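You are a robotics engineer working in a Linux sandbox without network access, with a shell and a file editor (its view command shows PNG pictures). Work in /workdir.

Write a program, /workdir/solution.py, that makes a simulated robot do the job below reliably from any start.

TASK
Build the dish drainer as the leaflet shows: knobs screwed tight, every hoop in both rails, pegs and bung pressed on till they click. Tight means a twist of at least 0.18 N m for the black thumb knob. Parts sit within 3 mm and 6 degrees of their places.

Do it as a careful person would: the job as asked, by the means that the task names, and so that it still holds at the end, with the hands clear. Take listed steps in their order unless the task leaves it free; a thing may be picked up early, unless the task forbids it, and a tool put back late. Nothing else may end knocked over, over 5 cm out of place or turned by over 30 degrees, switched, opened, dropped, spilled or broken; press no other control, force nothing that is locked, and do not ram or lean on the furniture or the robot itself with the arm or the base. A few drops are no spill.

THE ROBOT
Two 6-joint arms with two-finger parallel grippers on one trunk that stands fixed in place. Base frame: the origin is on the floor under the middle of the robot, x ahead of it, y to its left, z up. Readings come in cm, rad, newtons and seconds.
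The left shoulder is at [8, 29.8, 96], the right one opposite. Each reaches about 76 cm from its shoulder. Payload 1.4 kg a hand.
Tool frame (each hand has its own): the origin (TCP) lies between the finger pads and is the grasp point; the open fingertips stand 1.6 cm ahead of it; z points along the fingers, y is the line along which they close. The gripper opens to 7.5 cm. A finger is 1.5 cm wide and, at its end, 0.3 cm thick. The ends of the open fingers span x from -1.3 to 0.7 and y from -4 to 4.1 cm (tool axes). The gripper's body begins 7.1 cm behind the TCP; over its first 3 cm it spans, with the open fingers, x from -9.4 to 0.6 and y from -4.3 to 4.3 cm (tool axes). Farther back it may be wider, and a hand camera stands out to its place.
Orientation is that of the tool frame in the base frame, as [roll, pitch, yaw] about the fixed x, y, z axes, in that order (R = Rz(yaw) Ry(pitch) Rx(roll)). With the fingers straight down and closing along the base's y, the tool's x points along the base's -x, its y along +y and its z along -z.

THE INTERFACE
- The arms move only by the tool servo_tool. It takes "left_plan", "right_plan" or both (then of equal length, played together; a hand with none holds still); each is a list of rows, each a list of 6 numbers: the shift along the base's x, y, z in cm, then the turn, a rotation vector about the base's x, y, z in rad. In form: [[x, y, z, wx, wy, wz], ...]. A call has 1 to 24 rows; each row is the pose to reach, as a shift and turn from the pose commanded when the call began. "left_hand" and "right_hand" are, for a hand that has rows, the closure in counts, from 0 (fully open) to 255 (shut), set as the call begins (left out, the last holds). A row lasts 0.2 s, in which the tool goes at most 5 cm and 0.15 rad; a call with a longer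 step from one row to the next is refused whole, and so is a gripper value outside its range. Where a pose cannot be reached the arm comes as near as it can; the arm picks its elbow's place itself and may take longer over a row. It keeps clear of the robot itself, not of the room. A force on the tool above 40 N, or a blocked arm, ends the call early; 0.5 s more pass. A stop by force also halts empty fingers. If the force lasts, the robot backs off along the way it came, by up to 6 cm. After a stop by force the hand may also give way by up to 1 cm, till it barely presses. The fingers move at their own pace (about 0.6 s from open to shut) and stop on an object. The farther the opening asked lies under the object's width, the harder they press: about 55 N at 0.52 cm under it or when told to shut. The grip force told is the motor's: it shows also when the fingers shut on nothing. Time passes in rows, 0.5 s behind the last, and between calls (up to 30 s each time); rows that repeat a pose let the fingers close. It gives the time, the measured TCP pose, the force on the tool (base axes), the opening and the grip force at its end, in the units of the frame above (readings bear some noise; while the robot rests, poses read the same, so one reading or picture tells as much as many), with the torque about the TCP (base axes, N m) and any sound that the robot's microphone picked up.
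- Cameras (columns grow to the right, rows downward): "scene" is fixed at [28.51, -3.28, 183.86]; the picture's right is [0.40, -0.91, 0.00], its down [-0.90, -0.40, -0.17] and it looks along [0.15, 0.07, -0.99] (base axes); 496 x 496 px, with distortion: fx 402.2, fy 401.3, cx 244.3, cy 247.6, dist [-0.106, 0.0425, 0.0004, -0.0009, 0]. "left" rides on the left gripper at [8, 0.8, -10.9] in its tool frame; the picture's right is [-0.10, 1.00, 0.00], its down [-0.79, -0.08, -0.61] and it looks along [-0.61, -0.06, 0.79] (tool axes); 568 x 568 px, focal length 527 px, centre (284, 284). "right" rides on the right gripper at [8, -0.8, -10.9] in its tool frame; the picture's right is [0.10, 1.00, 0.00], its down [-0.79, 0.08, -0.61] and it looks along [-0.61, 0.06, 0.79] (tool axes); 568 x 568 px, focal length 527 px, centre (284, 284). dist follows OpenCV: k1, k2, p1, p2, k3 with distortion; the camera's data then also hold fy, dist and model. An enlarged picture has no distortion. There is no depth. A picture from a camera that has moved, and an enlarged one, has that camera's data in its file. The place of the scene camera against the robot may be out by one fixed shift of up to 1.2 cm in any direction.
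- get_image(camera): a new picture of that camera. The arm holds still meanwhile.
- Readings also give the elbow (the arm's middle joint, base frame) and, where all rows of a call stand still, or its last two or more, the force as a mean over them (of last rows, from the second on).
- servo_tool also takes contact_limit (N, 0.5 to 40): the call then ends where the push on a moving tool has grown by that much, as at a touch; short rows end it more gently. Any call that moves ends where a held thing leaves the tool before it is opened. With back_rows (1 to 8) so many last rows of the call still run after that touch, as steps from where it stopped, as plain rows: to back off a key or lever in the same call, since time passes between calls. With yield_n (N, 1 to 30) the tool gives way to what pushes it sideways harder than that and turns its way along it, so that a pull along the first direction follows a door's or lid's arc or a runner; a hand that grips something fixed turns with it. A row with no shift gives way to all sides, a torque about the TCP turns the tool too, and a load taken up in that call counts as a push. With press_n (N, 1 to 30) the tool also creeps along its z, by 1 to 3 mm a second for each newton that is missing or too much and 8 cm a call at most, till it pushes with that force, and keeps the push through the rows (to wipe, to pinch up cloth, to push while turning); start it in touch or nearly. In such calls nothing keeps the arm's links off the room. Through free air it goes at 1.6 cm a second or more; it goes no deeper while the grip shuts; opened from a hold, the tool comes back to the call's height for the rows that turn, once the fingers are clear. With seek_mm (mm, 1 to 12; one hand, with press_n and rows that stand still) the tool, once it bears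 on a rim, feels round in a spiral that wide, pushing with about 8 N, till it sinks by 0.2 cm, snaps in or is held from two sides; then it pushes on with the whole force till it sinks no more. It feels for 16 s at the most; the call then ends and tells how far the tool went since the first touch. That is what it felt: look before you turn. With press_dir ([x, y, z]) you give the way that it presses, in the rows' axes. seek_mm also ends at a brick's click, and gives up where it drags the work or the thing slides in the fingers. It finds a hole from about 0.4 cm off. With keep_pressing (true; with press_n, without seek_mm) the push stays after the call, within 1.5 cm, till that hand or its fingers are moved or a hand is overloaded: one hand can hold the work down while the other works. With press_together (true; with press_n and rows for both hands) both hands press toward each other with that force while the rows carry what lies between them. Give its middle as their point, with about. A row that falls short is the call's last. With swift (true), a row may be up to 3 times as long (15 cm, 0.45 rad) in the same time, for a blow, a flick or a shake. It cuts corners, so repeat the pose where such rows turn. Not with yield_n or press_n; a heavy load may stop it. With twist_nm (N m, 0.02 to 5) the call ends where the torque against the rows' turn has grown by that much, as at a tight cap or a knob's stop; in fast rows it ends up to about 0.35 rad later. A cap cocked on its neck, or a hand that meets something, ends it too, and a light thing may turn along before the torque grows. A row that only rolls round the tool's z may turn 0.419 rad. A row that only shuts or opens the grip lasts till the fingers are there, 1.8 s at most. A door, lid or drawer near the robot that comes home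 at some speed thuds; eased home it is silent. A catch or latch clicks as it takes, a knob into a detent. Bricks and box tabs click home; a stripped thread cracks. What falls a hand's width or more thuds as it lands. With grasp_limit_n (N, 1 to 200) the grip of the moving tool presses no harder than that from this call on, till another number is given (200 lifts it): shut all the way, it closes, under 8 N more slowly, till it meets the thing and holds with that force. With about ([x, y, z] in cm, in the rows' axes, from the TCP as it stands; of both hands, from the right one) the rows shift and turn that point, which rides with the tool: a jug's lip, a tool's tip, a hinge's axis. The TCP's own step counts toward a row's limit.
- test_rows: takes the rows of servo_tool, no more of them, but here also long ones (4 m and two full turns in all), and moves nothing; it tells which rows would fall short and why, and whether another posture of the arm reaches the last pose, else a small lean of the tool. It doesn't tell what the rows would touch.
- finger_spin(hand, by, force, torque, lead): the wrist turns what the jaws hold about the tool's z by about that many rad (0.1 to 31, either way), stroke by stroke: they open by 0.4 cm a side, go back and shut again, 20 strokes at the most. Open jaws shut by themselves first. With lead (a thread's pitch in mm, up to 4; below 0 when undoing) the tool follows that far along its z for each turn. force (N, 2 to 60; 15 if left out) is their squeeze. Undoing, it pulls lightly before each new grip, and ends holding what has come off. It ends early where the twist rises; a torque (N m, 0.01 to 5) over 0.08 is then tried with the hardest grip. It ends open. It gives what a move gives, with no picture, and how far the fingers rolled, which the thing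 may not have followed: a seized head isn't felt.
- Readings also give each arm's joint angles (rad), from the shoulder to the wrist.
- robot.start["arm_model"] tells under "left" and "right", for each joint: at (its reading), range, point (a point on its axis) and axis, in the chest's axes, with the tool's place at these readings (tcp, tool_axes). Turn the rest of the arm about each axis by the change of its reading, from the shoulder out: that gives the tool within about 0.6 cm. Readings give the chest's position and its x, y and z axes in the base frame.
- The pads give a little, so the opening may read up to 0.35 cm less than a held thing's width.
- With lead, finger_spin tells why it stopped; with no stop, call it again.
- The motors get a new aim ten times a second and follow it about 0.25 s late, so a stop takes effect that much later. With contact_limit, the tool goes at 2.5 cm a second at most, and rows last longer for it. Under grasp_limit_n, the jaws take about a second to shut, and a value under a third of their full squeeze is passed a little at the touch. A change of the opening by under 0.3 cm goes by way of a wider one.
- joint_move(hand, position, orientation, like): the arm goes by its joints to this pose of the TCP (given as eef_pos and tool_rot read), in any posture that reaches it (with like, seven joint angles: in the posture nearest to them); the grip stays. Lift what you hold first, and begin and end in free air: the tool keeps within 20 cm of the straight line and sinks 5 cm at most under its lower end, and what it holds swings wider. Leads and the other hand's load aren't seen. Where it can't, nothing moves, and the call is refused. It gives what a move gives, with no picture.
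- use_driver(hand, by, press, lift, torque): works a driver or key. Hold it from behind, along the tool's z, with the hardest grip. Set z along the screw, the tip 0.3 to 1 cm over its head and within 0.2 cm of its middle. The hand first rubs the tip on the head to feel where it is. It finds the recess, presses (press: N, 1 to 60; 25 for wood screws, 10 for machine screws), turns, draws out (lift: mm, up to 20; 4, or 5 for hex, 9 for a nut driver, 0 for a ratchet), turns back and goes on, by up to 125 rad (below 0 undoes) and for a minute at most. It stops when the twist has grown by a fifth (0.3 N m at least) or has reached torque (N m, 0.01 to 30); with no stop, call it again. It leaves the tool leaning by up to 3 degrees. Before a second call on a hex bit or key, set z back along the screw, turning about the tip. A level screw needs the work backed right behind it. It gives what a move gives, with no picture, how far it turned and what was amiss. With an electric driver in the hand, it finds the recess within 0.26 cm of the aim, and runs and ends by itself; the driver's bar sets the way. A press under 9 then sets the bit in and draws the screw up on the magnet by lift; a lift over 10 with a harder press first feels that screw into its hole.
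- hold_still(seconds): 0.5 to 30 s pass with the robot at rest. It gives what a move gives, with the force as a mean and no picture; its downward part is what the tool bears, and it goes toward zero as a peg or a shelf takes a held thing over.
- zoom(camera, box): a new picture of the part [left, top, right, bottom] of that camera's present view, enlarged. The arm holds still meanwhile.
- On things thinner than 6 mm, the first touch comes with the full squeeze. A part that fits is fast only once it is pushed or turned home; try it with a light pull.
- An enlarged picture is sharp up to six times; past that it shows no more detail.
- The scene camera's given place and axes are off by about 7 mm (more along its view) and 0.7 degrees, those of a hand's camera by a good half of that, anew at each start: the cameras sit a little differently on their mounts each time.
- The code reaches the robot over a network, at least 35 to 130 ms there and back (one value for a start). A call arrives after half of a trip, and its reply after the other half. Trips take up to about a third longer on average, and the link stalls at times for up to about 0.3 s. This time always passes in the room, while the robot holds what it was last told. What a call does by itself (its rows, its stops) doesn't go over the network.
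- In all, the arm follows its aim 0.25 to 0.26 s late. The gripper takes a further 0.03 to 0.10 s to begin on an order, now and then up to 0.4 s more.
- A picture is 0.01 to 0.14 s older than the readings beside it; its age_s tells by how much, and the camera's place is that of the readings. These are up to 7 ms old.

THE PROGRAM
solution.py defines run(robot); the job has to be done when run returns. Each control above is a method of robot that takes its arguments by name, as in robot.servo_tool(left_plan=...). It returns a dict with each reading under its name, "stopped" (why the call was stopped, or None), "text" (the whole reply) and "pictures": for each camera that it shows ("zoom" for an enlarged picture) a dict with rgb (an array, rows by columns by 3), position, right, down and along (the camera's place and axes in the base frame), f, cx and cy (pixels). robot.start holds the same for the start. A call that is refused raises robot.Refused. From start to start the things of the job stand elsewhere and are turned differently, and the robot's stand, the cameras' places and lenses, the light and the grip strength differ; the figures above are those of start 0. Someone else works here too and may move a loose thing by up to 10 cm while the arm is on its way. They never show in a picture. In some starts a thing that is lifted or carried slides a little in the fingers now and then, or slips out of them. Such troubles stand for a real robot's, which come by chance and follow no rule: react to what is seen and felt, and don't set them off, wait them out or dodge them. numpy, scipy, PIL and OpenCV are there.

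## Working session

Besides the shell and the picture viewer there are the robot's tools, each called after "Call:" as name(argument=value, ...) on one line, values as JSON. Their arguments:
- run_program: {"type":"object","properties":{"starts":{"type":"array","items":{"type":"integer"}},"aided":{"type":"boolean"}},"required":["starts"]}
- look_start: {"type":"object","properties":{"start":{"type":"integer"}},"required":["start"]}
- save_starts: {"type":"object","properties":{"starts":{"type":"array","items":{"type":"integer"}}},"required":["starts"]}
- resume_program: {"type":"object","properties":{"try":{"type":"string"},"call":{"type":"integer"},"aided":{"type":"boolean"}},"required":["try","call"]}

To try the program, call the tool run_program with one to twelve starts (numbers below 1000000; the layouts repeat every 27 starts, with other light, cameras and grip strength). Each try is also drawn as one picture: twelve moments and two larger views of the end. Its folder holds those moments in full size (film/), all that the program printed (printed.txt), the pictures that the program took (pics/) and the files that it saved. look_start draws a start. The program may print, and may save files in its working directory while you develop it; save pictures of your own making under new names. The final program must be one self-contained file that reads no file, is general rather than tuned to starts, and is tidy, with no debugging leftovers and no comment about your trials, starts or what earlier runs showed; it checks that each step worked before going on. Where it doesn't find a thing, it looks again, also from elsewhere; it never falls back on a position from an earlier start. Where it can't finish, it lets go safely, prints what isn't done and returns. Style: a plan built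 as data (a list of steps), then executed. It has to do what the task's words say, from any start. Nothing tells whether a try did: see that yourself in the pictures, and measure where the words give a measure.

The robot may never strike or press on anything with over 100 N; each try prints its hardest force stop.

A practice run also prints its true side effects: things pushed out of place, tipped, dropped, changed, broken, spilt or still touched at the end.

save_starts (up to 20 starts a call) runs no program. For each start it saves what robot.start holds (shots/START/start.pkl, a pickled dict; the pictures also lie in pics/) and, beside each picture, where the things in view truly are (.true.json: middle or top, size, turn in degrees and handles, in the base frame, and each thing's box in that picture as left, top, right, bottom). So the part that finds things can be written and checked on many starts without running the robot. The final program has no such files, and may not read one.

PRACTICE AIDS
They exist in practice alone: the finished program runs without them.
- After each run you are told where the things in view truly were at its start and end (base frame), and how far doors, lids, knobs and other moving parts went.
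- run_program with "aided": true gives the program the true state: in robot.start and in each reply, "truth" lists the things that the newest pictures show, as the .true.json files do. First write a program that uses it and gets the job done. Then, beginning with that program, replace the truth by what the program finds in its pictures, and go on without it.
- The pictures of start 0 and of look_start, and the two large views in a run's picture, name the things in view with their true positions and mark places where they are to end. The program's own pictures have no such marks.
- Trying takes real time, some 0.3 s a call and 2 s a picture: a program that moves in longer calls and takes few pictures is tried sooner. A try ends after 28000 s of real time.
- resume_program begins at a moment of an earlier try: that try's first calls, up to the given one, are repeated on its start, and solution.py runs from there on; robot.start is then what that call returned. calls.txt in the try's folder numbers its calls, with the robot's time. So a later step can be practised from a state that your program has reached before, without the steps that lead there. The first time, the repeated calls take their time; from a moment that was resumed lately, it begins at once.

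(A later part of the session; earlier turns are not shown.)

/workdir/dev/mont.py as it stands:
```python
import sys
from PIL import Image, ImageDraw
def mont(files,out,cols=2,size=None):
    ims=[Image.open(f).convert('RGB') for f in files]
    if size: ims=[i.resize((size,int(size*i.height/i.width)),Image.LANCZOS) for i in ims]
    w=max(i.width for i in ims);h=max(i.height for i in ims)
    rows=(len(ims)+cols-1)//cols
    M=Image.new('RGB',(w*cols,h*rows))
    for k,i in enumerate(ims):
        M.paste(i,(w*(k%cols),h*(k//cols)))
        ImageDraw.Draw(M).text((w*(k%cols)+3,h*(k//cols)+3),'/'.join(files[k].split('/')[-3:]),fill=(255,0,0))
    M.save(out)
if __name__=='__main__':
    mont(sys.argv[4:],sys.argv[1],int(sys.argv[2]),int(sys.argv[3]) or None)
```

```bash
cd /workdir; python3 dev/mont.py tmp/a.png 3 0 shots/{1,2,3,4,5,6,7,8,9}/pics/000_scene.png; python3 - <<'EOF'
import json,pickle
for s in range(14):
    t=json.load(open(f'shots/{s}/pics/000_scene.true.json'))['things']
    st=pickle.load(open(f'shots/{s}/start.pkl','rb'))
    print(s,'chest',st['chest position'],'L',st['left_eef_pos'],'R',st['right_eef_pos'],'cam',st['pictures']['scene']['position'],st['pictures']['scene']['f'],st['pictures']['left']['f'],st['pictures']['scene']['rgb'].shape,st['pictures']['left']['rgb'].shape, st['arm_model']['left']['point'][0])
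    print('   ','; '.join(f"{x['name'].split()[-1]} {x['centre'][0]:.0f},{x['centre'][1]:.0f},{x['foot_top_z'][0]} y{x['yaw']:.0f}" for x in t if x['name'].split()[-1] not in('knob',)))
EOF
```

```text
0 chest [-0.0, 0.0, 96.0] L [28.06, 28.03, 101.55] R [29.85, -39.24, 96.04] cam [ 28.51  -3.28 183.86] 402.2 526.6 (496, 496, 3) (568, 568, 3) [6.0, 30.0, -4.09]
    base 57,11,74.7 y-90; rail 31,26,74.0 y91; rail 41,14,74.7 y106; hoop 40,42,75.1 y-90; hoop 44,42,75.1 y-90; hoop 49,42,75.1 y-90; hoop 54,42,75.1 y-90; hoop 58,42,75.1 y-90; hoop 63,42,75.1 y-90; cup 60,-24,74.7 y-116; divider 49,-37,74.0 y144; peg 34,-25,74.7 y9
1 chest [-0.01, -0.0, 96.01] L [22.67, 50.22, 100.42] R [26.36, -7.4, 100.26] cam [ 24.41 -18.2  178.27] 395.5 526.6 (496, 496, 3) (568, 568, 3) [6.0, 30.0, -4.09]
    base 57,11,74.7 y-90; rail 36,16,74.7 y-90; rail 42,16,74.7 y-90; hoop 40,42,75.1 y-90; hoop 44,42,75.1 y-90; hoop 49,42,75.1 y-90; hoop 54,42,75.1 y-90; hoop 58,42,75.1 y-90; hoop 63,42,75.1 y-90; cup 50,-28,74.7 y69; divider 40,-17,74.7 y-80; peg 34,-24,74.7 y-169
2 chest [-0.01, 0.01, 96.0] L [24.98, 47.05, 96.07] R [26.72, -44.99, 96.18] cam [ -2.17   9.39 213.82] 572.5 526.6 (496, 496, 3) (568, 568, 3) [6.0, 30.0, -4.09]
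    base 61,3,74.7 y-90; rail 37,13,74.7 y-96; rail 46,8,74.7 y-90; hoop 44,34,75.1 y-90; hoop 48,34,75.1 y-90; hoop 53,34,75.1 y-90; hoop 58,34,75.1 y-90; hoop 62,34,75.1 y-90; hoop 67,34,75.1 y-90; cup 74,-26,73.7 y-151; divider 61,-28,74.7 y41; peg 38,-32,74.7 y-57
3 chest [-0.0, -0.01, 96.01] L [33.96, 20.41, 96.21] R [28.61, -42.09, 98.28] cam [ 27.03   6.09 184.91] 336.3 526.6 (496, 496, 3) (568, 568, 3) [6.0, 30.0, -4.09]
    base 57,11,74.7 y-90; rail 31,17,74.0 y-91; rail 42,16,74.7 y-90; hoop 40,42,75.1 y-90; hoop 44,42,75.1 y-90; hoop 49,42,75.1 y-90; hoop 54,42,75.1 y-90; hoop 58,42,75.1 y-90; hoop 63,42,75.1 y-90; cup 42,-3,74.7 y-2; divider 38,-15,74.7 y21; peg 46,-36,73.2 y0
4 chest [0.0, 0.0, 96.01] L [30.77, 12.98, 100.79] R [27.46, -44.05, 99.72] cam [  2.32  -9.42 215.03] 531.3 526.6 (496, 496, 3) (568, 568, 3) [6.0, 30.0, -4.09]
    base 52,6,74.7 y-90; rail 29,15,74.7 y-79; rail 38,11,74.7 y-90; hoop 35,37,75.1 y-90; hoop 40,37,75.1 y-90; hoop 44,37,75.1 y-90; hoop 49,37,75.1 y-90; hoop 54,37,75.1 y-90; hoop 58,37,75.1 y-90; cup 64,-22,74.7 y-98; divider 54,-19,74.7 y138; peg 48,-44,74.0 y148
5 chest [-0.01, 0.01, 96.01] L [30.07, 14.53, 100.79] R [26.0, -45.98, 96.23] cam [ 11.49  22.23 215.34] 530.7 526.6 (496, 496, 3) (568, 568, 3) [6.0, 30.0, -4.09]
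    base 52,1,74.7 y-90; rail 31,11,74.7 y95; rail 38,6,74.7 y-90; hoop 35,32,75.1 y-90; hoop 39,32,75.1 y-90; hoop 44,32,75.1 y-90; hoop 49,32,75.1 y-90; hoop 53,32,75.1 y-90; hoop 58,32,75.1 y-90; cup 59,-24,74.7 y151; divider 57,-39,74.7 y-3; peg 29,-20,74.7 y140
6 chest [0.01, 0.0, 96.01] L [30.6, 13.46, 96.24] R [29.64, -15.44, 102.18] cam [ -2.56 103.97 125.87] 598.6 526.6 (496, 496, 3) (568, 568, 3) [6.0, 30.0, -4.09]
    base 52,-4,74.7 y-90; rail 27,8,74.0 y85; rail 38,1,74.7 y-90; hoop 35,27,75.1 y-90; hoop 39,27,75.1 y-90; hoop 44,27,75.1 y-90; hoop 49,27,75.1 y-90; hoop 53,27,75.1 y-90; hoop 58,27,75.1 y-90; cup 55,-53,74.0 y51; divider 30,-14,74.7 y-60; peg 56,-39,74.7 y-8
7 chest [0.0, -0.02, 96.0] L [25.45, 46.52, 101.01] R [26.42, -45.49, 96.36] cam [ 22.12  -3.5  187.25] 404.1 526.6 (496, 496, 3) (568, 568, 3) [6.0, 30.0, -4.09]
    base 54,5,74.7 y-89; rail 32,11,74.7 y-90; rail 38,11,74.7 y-90; hoop 35,37,75.1 y-90; hoop 39,37,75.1 y-90; hoop 44,37,75.1 y-90; hoop 49,37,75.1 y-90; hoop 53,37,75.1 y-90; hoop 58,37,75.1 y-90; cup 65,-28,74.0 y-180; divider 44,-32,74.7 y126; peg 37,-40,74.0 y-64
8 chest [-0.01, 0.01, 96.01] L [30.87, 12.8, 96.25] R [25.18, -46.77, 96.04] cam [ 28.23  -9.59 185.32] 369.6 526.6 (496, 496, 3) (568, 568, 3) [6.0, 30.0, -4.09]
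    base 57,3,74.7 y-89; rail 36,8,74.7 y-89; rail 42,8,74.7 y-89; hoop 39,34,75.1 y-89; hoop 44,34,75.1 y-89; hoop 49,34,75.1 y-89; hoop 53,34,75.1 y-89; hoop 58,34,75.1 y-89; hoop 62,34,75.1 y-89; cup 38,-31,74.7 y-15; divider 55,-23,74.7 y-73; peg 36,-14,74.7 y13
9 chest [-0.0, -0.0, 96.0] L [25.75, 46.16, 96.15] R [26.04, -45.81, 101.79] cam [ 17.7    3.17 183.  ] 348.1 526.6 (496, 496, 3) (568, 568, 3) [6.0, 30.0, -4.09]
    base 52,4,74.7 y-90; rail 31,9,74.7 y-90; rail 37,9,74.7 y-90; hoop 35,35,75.1 y-90; hoop 39,35,75.1 y-90; hoop 44,35,75.1 y-90; hoop 49,35,75.1 y-90; hoop 53,35,75.1 y-90; hoop 58,35,75.1 y-90; cup 42,-28,74.7 y-179; divider 56,-34,74.7 y-48; peg 34,-11,74.7 y144
10 chest [-0.0, -0.01, 96.0] L [33.29, 21.61, 99.0] R [26.95, -5.38, 99.34] cam [ 20.36 105.02 168.33] 598.6 526.6 (496, 496, 3) (568, 568, 3) [6.0, 30.0, -4.09]
    base 52,11,74.7 y-90; rail 32,16,74.7 y-90; rail 38,16,74.7 y-90; hoop 35,42,75.1 y-90; hoop 39,42,75.1 y-90; hoop 44,42,75.1 y-90; hoop 49,42,75.1 y-90; hoop 53,42,75.1 y-90; hoop 58,42,75.1 y-90; cup 34,-10,74.7 y-16; divider 48,-14,74.7 y-13; peg 42,-16,74.7 y94
11 chest [-0.01, 0.0, 96.0] L [34.69, 19.19, 96.23] R [27.76, -43.44, 96.2] cam [ 22.28  17.42 178.99] 397.6 526.6 (496, 496, 3) (568, 568, 3) [6.0, 30.0, -4.09]
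    base 52,6,74.7 y-90; rail 32,11,74.7 y-90; rail 38,11,74.7 y-90; hoop 35,37,75.1 y-90; hoop 39,37,75.1 y-90; hoop 44,37,75.1 y-90; hoop 49,37,75.1 y-90; hoop 53,37,75.1 y-90; hoop 58,37,75.1 y-90; cup 50,-42,74.0 y39; divider 49,-23,74.7 y-105; peg 33,-16,74.7 y-120
12 chest [-0.01, -0.01, 96.01] L [28.16, 17.97, 102.14] R [28.14, -43.39, 102.33] cam [ -1.97  12.52 210.99] 470.5 526.6 (496, 496, 3) (568, 568, 3) [6.0, 30.0, -4.09]
    base 52,8,74.7 y-90; rail 30,17,74.7 y100; rail 38,12,74.7 y-90; hoop 35,38,75.1 y-90; hoop 40,38,75.1 y-90; hoop 44,38,75.1 y-90; hoop 49,38,75.1 y-90; hoop 54,38,75.1 y-90; hoop 58,38,75.1 y-90; cup 62,-30,74.7 y13; divider 44,-28,74.7 y11; peg 53,-36,74.0 y-146
13 chest [0.01, -0.0, 95.98] L [34.95, 18.73, 96.23] R [26.3, -45.83, 96.06] cam [ 25.31  17.78 180.38] 372.7 526.6 (496, 496, 3) (568, 568, 3) [6.0, 30.0, -4.09]
    base 56,5,74.7 y-89; rail 36,10,74.7 y-89; rail 42,10,74.7 y-89; hoop 38,36,75.1 y-89; hoop 43,36,75.1 y-89; hoop 48,36,75.1 y-89; hoop 52,36,75.1 y-89; hoop 57,36,75.1 y-89; hoop 62,36,75.1 y-89; cup 64,-22,74.7 y-89; divider 55,-29,74.7 y17; peg 65,-31,74.7 y67
```

View /workdir/tmp/a.png

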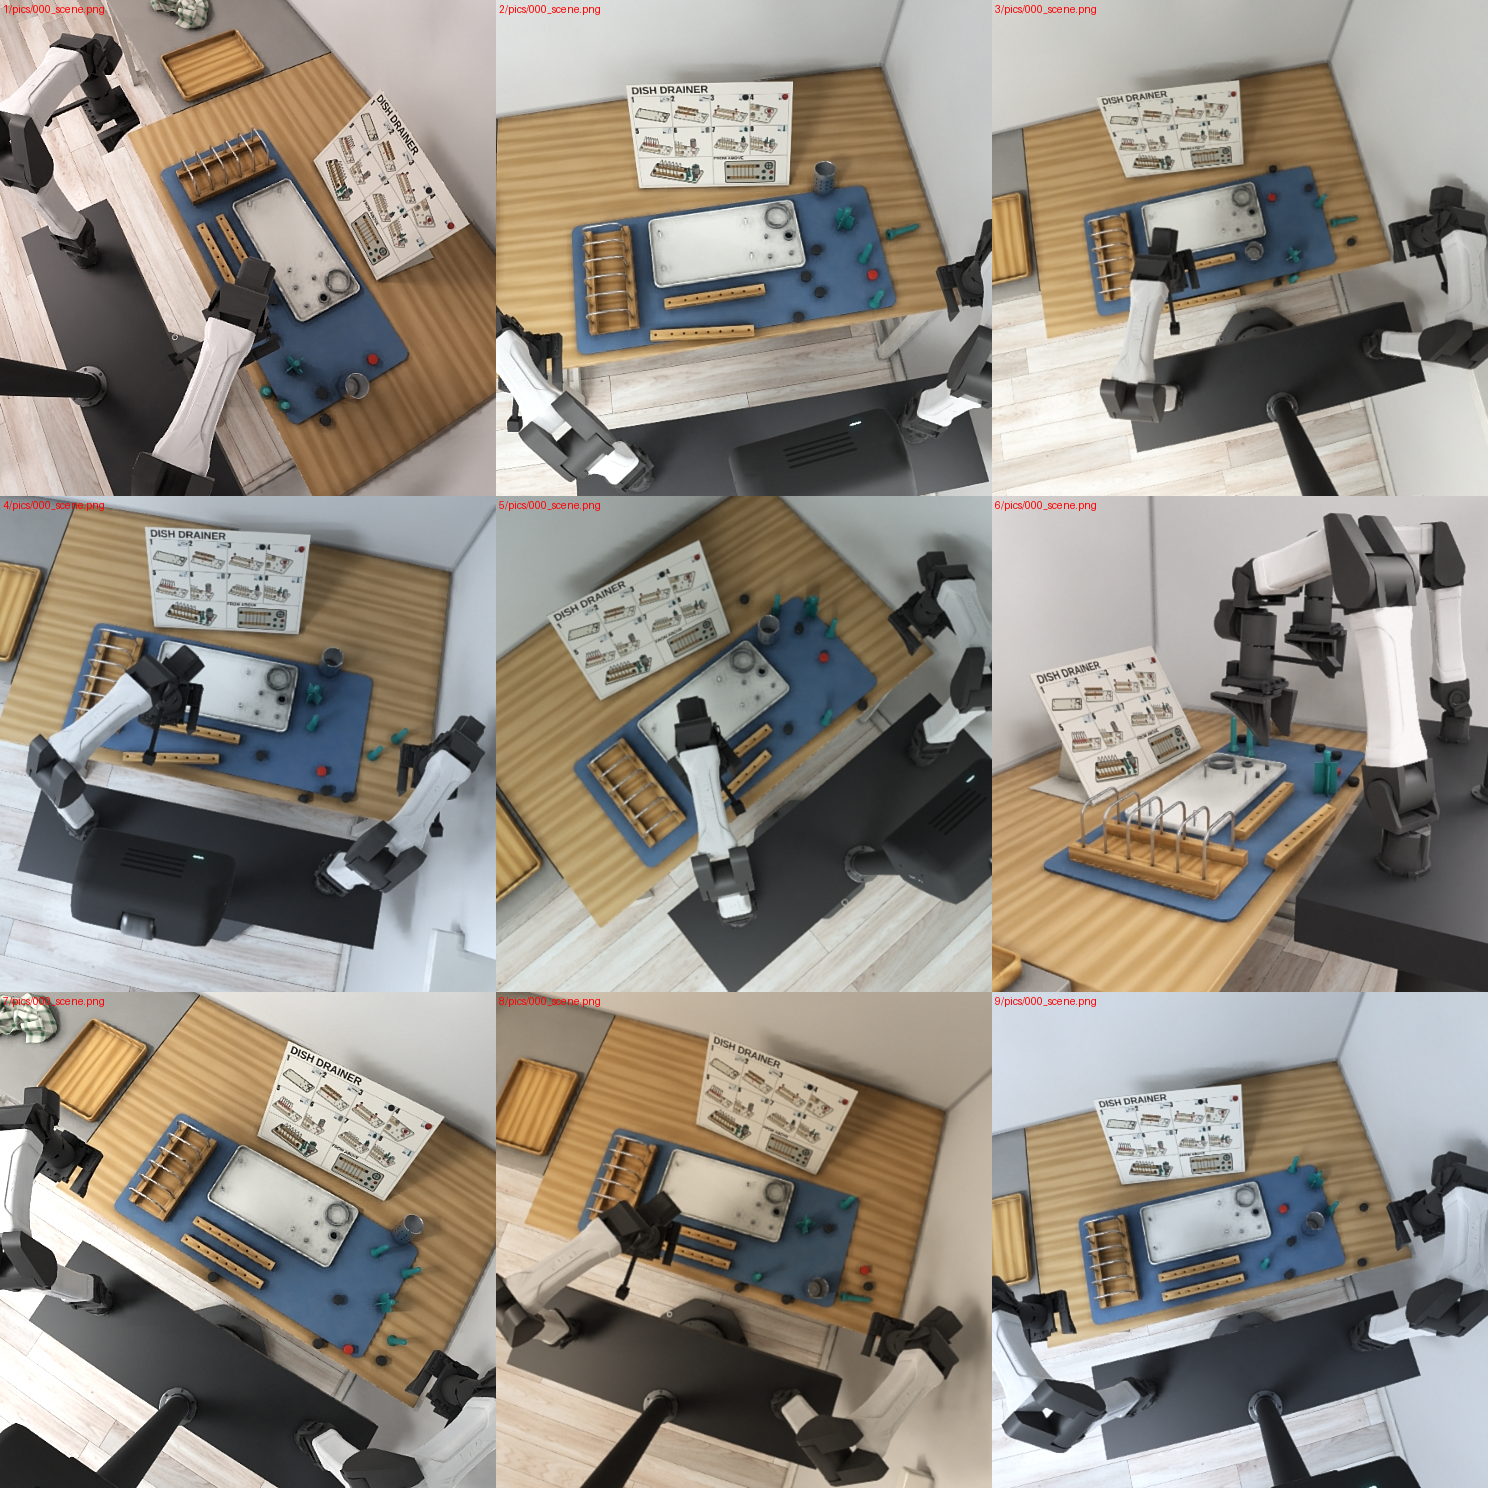

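```bash
cd /workdir; python3 dev/mont.py tmp/a.png 3 0 shots/{10,11,12,13,14,15,16}/pics/000_scene.png shots/4/pics/000_left.png shots/10/pics/000_right.png; python3 - <<'EOF'
import json,pickle
for s in range(17):
    t=json.load(open(f'shots/{s}/pics/000_scene.true.json'))['things']
    names={}
    for c in('scene','left','right'):
        for x in json.load(open(f'shots/{s}/pics/000_{c}.true.json'))['things']:
            names[(x['name'],tuple(x['centre']))]=x
    print(s,len(t),'; '.join(f"{x['name'].split()[-1]} {x['centre'][0]:.0f},{x['centre'][1]:.0f},{x['foot_top_z'][0]}"+(f" T{x['tilt']}" if x['tilt'] else '') for x in names.values() if x['name'].split()[-1] not in('hoop',)))
    for x in names.values():
        if 'bung' in x['name']: print(x)
EOF
```

```text
0 16 base 57,11,74.7; rail 31,26,74.0; rail 41,14,74.7; cup 60,-24,74.7; divider 49,-37,74.0; knob 45,-13,74.7; knob 34,-15,74.7; knob 57,-31,74.0 T3; knob 39,-19,74.7; peg 34,-25,74.7
1 16 base 57,11,74.7; rail 36,16,74.7; rail 42,16,74.7; cup 50,-28,74.7; divider 40,-17,74.7; knob 44,0,74.7; knob 43,-26,74.7; knob 41,-32,74.0; knob 39,-9,74.7; peg 34,-24,74.7
2 16 base 61,3,74.7; rail 37,13,74.7; rail 46,8,74.7; cup 74,-26,73.7 T12; divider 61,-28,74.7; knob 48,-16,74.7; knob 43,-18,74.7; knob 38,-12,74.7; knob 55,-20,74.7; peg 38,-32,74.7
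3 16 base 57,11,74.7; rail 31,17,74.0; rail 42,16,74.7; cup 42,-3,74.7; divider 38,-15,74.7; knob 60,-27,74.7; knob 39,-36,74.0; knob 70,-17,73.6 T25; knob 31,-8,73.4 T85; peg 46,-36,73.2 T95
4 16 base 52,6,74.7; rail 29,15,74.7; rail 38,11,74.7; cup 64,-22,74.7; divider 54,-19,74.7; knob 35,-8,74.7; knob 26,-22,73.4 T85; knob 29,-27,74.7; knob 28,-32,74.7; peg 48,-44,74.0
5 16 base 52,1,74.7; rail 31,11,74.7; rail 38,6,74.7; cup 59,-24,74.7; divider 57,-39,74.7; knob 34,-10,74.7; knob 55,-32,74.7; knob 72,-27,74.0; knob 26,-31,74.0; peg 29,-20,74.7
6 16 base 52,-4,74.7; rail 27,8,74.0 T14; rail 38,1,74.7; cup 55,-53,74.0; divider 30,-14,74.7; knob 39,-40,74.7; knob 61,-38,74.7; knob 34,-36,74.7; knob 26,-22,74.0; peg 56,-39,74.7
7 16 base 54,5,74.7; rail 32,11,74.7; rail 38,11,74.7; cup 65,-28,74.0 T12; divider 44,-32,74.7; knob 26,11,74.0; knob 31,-40,74.0; knob 39,-22,74.7; knob 26,-23,74.0; peg 37,-40,74.0
8 16 base 57,3,74.7; rail 36,8,74.7; rail 42,8,74.7; cup 38,-31,74.7; divider 55,-23,74.7; knob 32,-24,73.8 T23; knob 43,-47,74.0; knob 31,-10,74.0; knob 57,-30,74.7; peg 36,-14,74.7
9 16 base 52,4,74.7; rail 31,9,74.7; rail 37,9,74.7; cup 42,-28,74.7; divider 56,-34,74.7; knob 27,-41,74.0; knob 45,-48,74.0; knob 29,-17,74.7; knob 39,-21,74.7; peg 34,-11,74.7
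10 16 base 52,11,74.7; rail 32,16,74.7; rail 38,16,74.7; cup 34,-10,74.7; divider 48,-14,74.7; knob 27,24,73.7 T25; knob 48,-20,74.7; knob 26,-13,74.0; knob 29,-18,74.7; peg 42,-16,74.7
11 16 base 52,6,74.7; rail 32,11,74.7; rail 38,11,74.7; cup 50,-42,74.0; divider 49,-23,74.7; knob 41,-29,74.7; knob 35,-30,74.7; knob 36,-40,74.0 T180; knob 27,1,73.8 T23; peg 33,-16,74.7
12 16 base 52,8,74.7; rail 30,17,74.7; rail 38,12,74.7; cup 62,-30,74.7; divider 44,-28,74.7; knob 52,-18,74.7; knob 36,-25,74.7; knob 26,-26,74.0; knob 43,-42,74.0; peg 53,-36,74.0
13 16 base 56,5,74.7; rail 36,10,74.7; rail 42,10,74.7; cup 64,-22,74.7; divider 55,-29,74.7; knob 31,-17,74.0; knob 52,-44,74.0; knob 31,-27,73.5 T85; knob 46,-25,74.7; peg 65,-31,74.7
14 16 base 57,-3,74.7; rail 36,2,74.7; rail 42,2,74.7; cup 69,-37,74.7; divider 58,-53,74.0; knob 45,-42,74.7; knob 39,-25,74.7; knob 41,-53,74.0; knob 32,-29,74.0; peg 38,-17,74.7
15 16 base 52,11,74.7; rail 32,16,74.7; rail 38,8,74.7; cup 66,-18,73.9 T11; divider 53,-35,74.0; knob 28,-25,74.7; knob 41,-30,74.7; knob 34,-14,74.7; knob 28,-15,74.7; peg 51,-21,74.7
16 16 base 52,-1,74.7; rail 32,4,74.7; rail 38,4,74.7; cup 50,-26,74.7; divider 44,-47,72.3 T90; knob 26,-1,74.0; knob 26,-35,73.4 T85; knob 30,-24,74.7; knob 29,-17,74.7; peg 34,-36,74.7
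```

View /workdir/tmp/a.png

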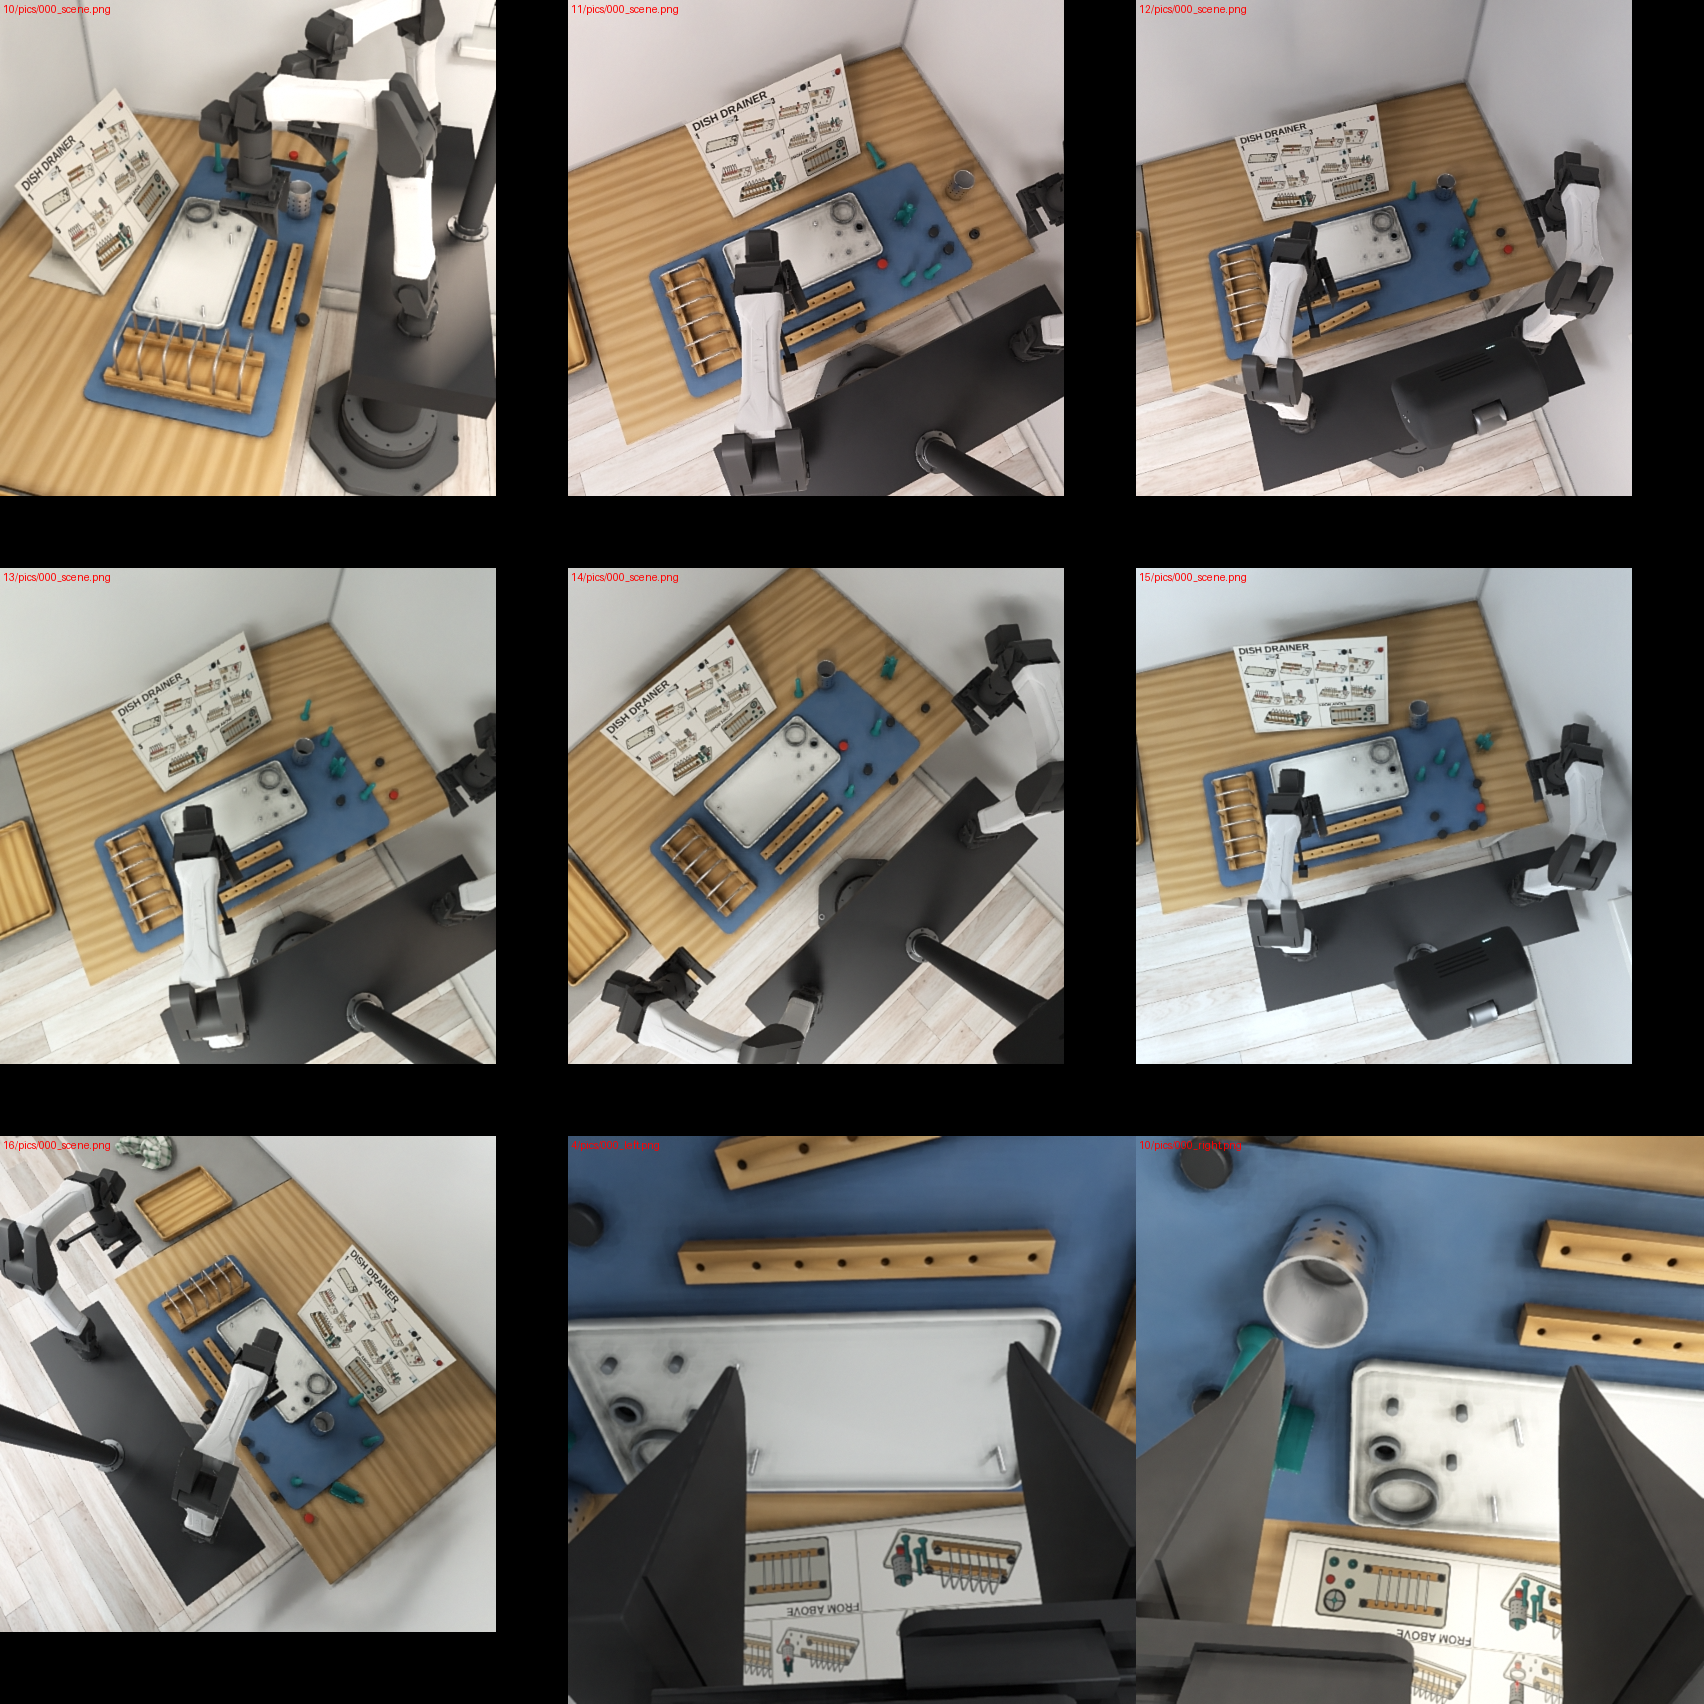

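```bash
cd /workdir
cat > solution.py <<'EOF'
import numpy as np, pickle, time
from scipy.spatial.transform import Rotation as Ro
LOG=[]
def strip(r):
    d={k:v for k,v in r.items() if k!='pictures'}
    d['pictures']={c:{k:v for k,v in p.items()} for c,p in r.get('pictures',{}).items()}
    return d
def run(robot):
    last=[robot.start]
    def call(name,**k):
        t=time.time()
        r=getattr(robot,name)(**k)
        LOG.append((name,k,strip(r),time.time()-t))
        if 'left_eef_pos' in r: last[0]=r
        return r
    cmd={h:(np.array(robot.start[h+'_eef_pos']),Ro.from_euler('xyz',robot.start[h+'_tool_rot'])) for h in('left','right')}
    def go(h,p,R,v=4,hold=0):
        p0,R0=cmd[h]; d=np.array(p)-p0; w=(R*R0.inv()).as_rotvec()
        n=int(max(np.linalg.norm(d)/v,np.linalg.norm(w)/0.14))+1
        rows=[list(d*i/n)+list(w*i/n) for i in range(1,n+1)]
        rows+=[rows[-1]]*hold
        r=call('servo_tool',**{h+'_plan':rows})
        cmd[h]=(np.array(p,float),R)
        e=np.array(r[h+'_eef_pos'])-p; ew=(Ro.from_euler('xyz',r[h+'_tool_rot'])*R.inv()).as_rotvec()
        print(h,np.round(p,2),'err',e.round(2),np.degrees(ew).round(1),'F',r[h+'_contact_force'],r['stopped'],list(r['pictures']),round(LOG[-1][3],2),r['time_s'])
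        return r
    down=lambda yaw,pit=0,rol=0: Ro.from_euler('z',yaw,degrees=True)*Ro.from_euler('xy',[rol,pit],degrees=True)*Ro.from_euler('y',180,degrees=True)
    LOG.append(('start',{},strip(robot.start),0))
    r=go('left',[45,15,92],down(0)); print(r['text'])
    r=call('get_image',camera='left'); print(r['text'], r.keys())
    for ax in range(3):
        p=np.array([45,15,92.])
        for s in [0.1]*8+[-0.1]*8:
            p[ax]+=s; go('left',p.copy(),down(0))
    r=call('hold_still',seconds=2);print(r['text'])
    for h,poses in (('left',[([50,15,90],0,0),([56,15,86],0,0),([56,15,88],60,0),([56,15,88],-60,0),([58,12,88],-90,0),([60,11,100],0,20),([52,2,86],-30,0),([52,22,86],0,0),([40,15,90],0,0),([35,25,95],-20,0),([45,40,95],-60,0),([30,35,100],0,0)]),
                    ('right',[([50,0,90],0,0),([56,-2,84],0,0),([56,-2,86],60,0),([56,-2,86],-60,0),([58,2,88],90,0),([60,5,100],0,20),([52,10,86],30,0),([52,20,86],45,0),([40,0,90],0,0),([35,-15,95],20,0),([45,-25,95],60,0),([30,-35,100],0,0)])):
        for p,y,pit in poses:
            go(h,p,down(y,pit),hold=1)
            call('get_image',camera=h)
    print(call('test_rows',left_plan=[[50,0,-20,0,0,0]]))
    pickle.dump(LOG,open('log.pkl','wb'))
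EOF
```

```text
(no output)
```

Call:
run_program(starts=[0], aided=true)

```text
start 0: the program ran to its end; ended at 85 s after 100 calls; force stops 1, the hardest at 40 N; side effects: none; picture: runs/004_start0/film.png
truly, at the start (base frame, cm): drainer base middle [57.0, 11.0, 76.5], turned -90.0 degrees; beech rail middle [31.1, 25.7, 75.0], turned 91.0 degrees; beech rail middle [41.0, 13.6, 75.7], turned 106.0 degrees; wire hoop middle [39.8, 42.0, 80.2], turned -90.0 degrees; wire hoop middle [44.4, 42.0, 80.2], turned -90.0 degrees; wire hoop middle [49.0, 42.0, 80.2], turned -90.0 degrees; wire hoop middle [53.6, 42.0, 80.2], turned -90.0 degrees; wire hoop middle [58.2, 42.0, 80.2], turned -90.0 degrees; wire hoop middle [62.8, 42.0, 80.2], turned -90.0 degrees; cutlery cup middle [60.5, -24.4, 78.7], turned -116.0 degrees; cutlery divider middle [48.7, -37.4, 78.9], turned 144.0 degrees; black thumb knob middle [44.8, -13.2, 75.6], turned -120.0 degrees; black thumb knob middle [34.0, -15.4, 75.6], turned 89.0 degrees; black thumb knob middle [56.9, -31.3, 75.0], turned -179.0 degrees; black thumb knob middle [38.8, -19.2, 75.6], turned 41.0 degrees; glass peg middle [33.9, -24.7, 79.4], turned 9.0 degrees
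truly, at the end (base frame, cm): drainer base middle [57.0, 11.0, 76.5], turned -90.0 degrees; beech rail middle [30.8, 25.7, 75.0], turned 92.0 degrees; beech rail middle [39.4, 18.4, 75.7], turned 120.0 degrees; wire hoop middle [40.3, 42.0, 80.2], turned -90.0 degrees; wire hoop middle [44.4, 42.0, 80.2], turned -90.0 degrees; wire hoop middle [49.0, 42.0, 80.2], turned -90.0 degrees; wire hoop middle [53.6, 42.0, 80.2], turned -90.0 degrees; wire hoop middle [58.2, 42.0, 80.2], turned -90.0 degrees; wire hoop middle [62.8, 42.0, 80.2], turned -90.0 degrees; cutlery cup middle [60.5, -24.4, 78.7], turned -116.0 degrees; cutlery divider middle [48.7, -37.4, 78.9], turned 144.0 degrees; black thumb knob middle [44.8, -13.2, 75.6], turned -120.0 degrees; black thumb knob middle [33.8, -15.9, 75.6], turned 97.0 degrees; black thumb knob middle [56.9, -31.3, 75.0], turned -179.0 degrees; black thumb knob middle [38.8, -19.2, 75.6], turned 41.0 degrees; glass peg middle [33.9, -24.7, 79.4], turned 9.0 degrees
ed': None, 'text': 'left hand would fall short: row 1 (row 1: the arm is stretched; short by 10.7 cm and 0.0 rad; no clear posture reaches the last pose from here)', 'left hand would fall short': 'row 1 (row 1: the arm is stretched; short by 10.7 cm and 0.0 rad; no clear posture reaches the last pose from here)', 'truth': [{'name': 'drainer base', 'centre': [57.0, 11.0, 76.5], 'size': [39.6, 19.6, 3.7], 'yaw': -90.0, 'tilt': 0, 'foot_top_z': [74.7, 78.4]}, {'name': 'beech rail', 'centre': [30.8, 25.7, 75.0], 'size': [25.6, 2.4, 2.0], 'yaw': 92.0, 'tilt': 0, 'foot_top_z': [74.0, 76.0]}, {'name': 'beech rail', 'centre': [39.4, 18.4, 75.7], 'size': [25.6, 2.4, 2.0], 'yaw': 120.0, 'tilt': 0, 'foot_top_z': [74.7, 76.7]}, {'name': 'wire hoop', 'centre': [40.3, 42.0, 80.2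], 'size': [10.6, 0.5, 10.3], 'yaw': -90.0, 'tilt': 4, 'foot_top_z': [75.1, 85.4]}, {'name': 'wire hoop', 'centre': [44.4, 42.0, 80.2], 'size': [10.6, 0.5, 10.3], 'yaw': -90.0, 'tilt': 2, 'foot_top_z': [75.1, 85.4]}, {'name': 'wire hoop', 'centre': [49.0, 42.0, 80.2], 'size': [10.6, 0.5, 10.3], 'yaw': -90.0, 'tilt': 2, 'foot_top_z': [75.1, 85.4]}, {'name': 'wire hoop', 'centre': [53.6, 42.0, 80.2], 'size': [10.6, 0.5, 10.3], 'yaw': -90.0, 'tilt': 2, 'foot_top_z': [75.1, 85.4]}, {'name': 'wire hoop', 'centre': [58.2, 42.0, 80.2], 'size': [10.6, 0.5, 10.3], 'yaw': -90.0, 'tilt': 2, 'foot_top_z': [75.1, 85.4]}, {'name': 'wire hoop', 'centre': [62.8, 42.0, 80.2], 'size': [10.6, 0.5, 10.3], 'yaw': -90.0, 'tilt': 2, 'foot_top_z': [75.1, 85.4]}, {'name': 'cutlery cup', 'centre': [60.5, -24.4, 78.7], 'size': [5.8, 5.8, 8.0], 'yaw': -116.0, 'tilt': 0, 'foot_top_z': [74.7, 82.7]}, {'name': 'cutlery divider', 'centre': [48.7, -37.4, 78.9], 'size': [5.0, 5.0, 9.8], 'yaw': 144.0, 'tilt': 0, 'foot_top_z': [74.0, 83.8]}, {'name': 'black thumb knob', 'centre': [44.8, -13.2, 75.6], 'size': [2.7, 2.7, 1.8], 'yaw': -120.0, 'tilt': 0, 'foot_top_z': [74.7, 76.5]}, {'name': 'black thumb knob', 'centre': [33.8, -15.9, 75.6], 'size': [2.7, 2.7, 1.8], 'yaw': 97.0, 'tilt': 0, 'foot_top_z': [74.7, 76.5]}, {'name': 'black thumb knob', 'centre': [56.9, -31.3, 75.0], 'size': [2.7, 2.7, 1.8], 'yaw': -179.0, 'tilt': 3, 'foot_top_z': [74.0, 76.0]}, {'name': 'black thumb knob', 'centre': [38.8, -19.2, 75.6], 'size': [2.7, 2.7, 1.8], 'yaw': 41.0, 'tilt': 0, 'foot_top_z': [74.7, 76.5]}, {'name': 'glass peg', 'centre': [33.9, -24.7, 79.4], 'size': [3.0, 2.9, 9.4], 'yaw': 9.0, 'tilt': 0, 'foot_top_z': [74.7, 84.1]}], 'pictures': {}}
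```

```bash
cd /workdir; cut -c1-200 runs/002_start0/printed.txt; ls -la runs/002_start0
```

```text
cut: runs/002_start0/printed.txt: No such file or directory
ls: cannot access 'runs/002_start0': No such file or directory
```

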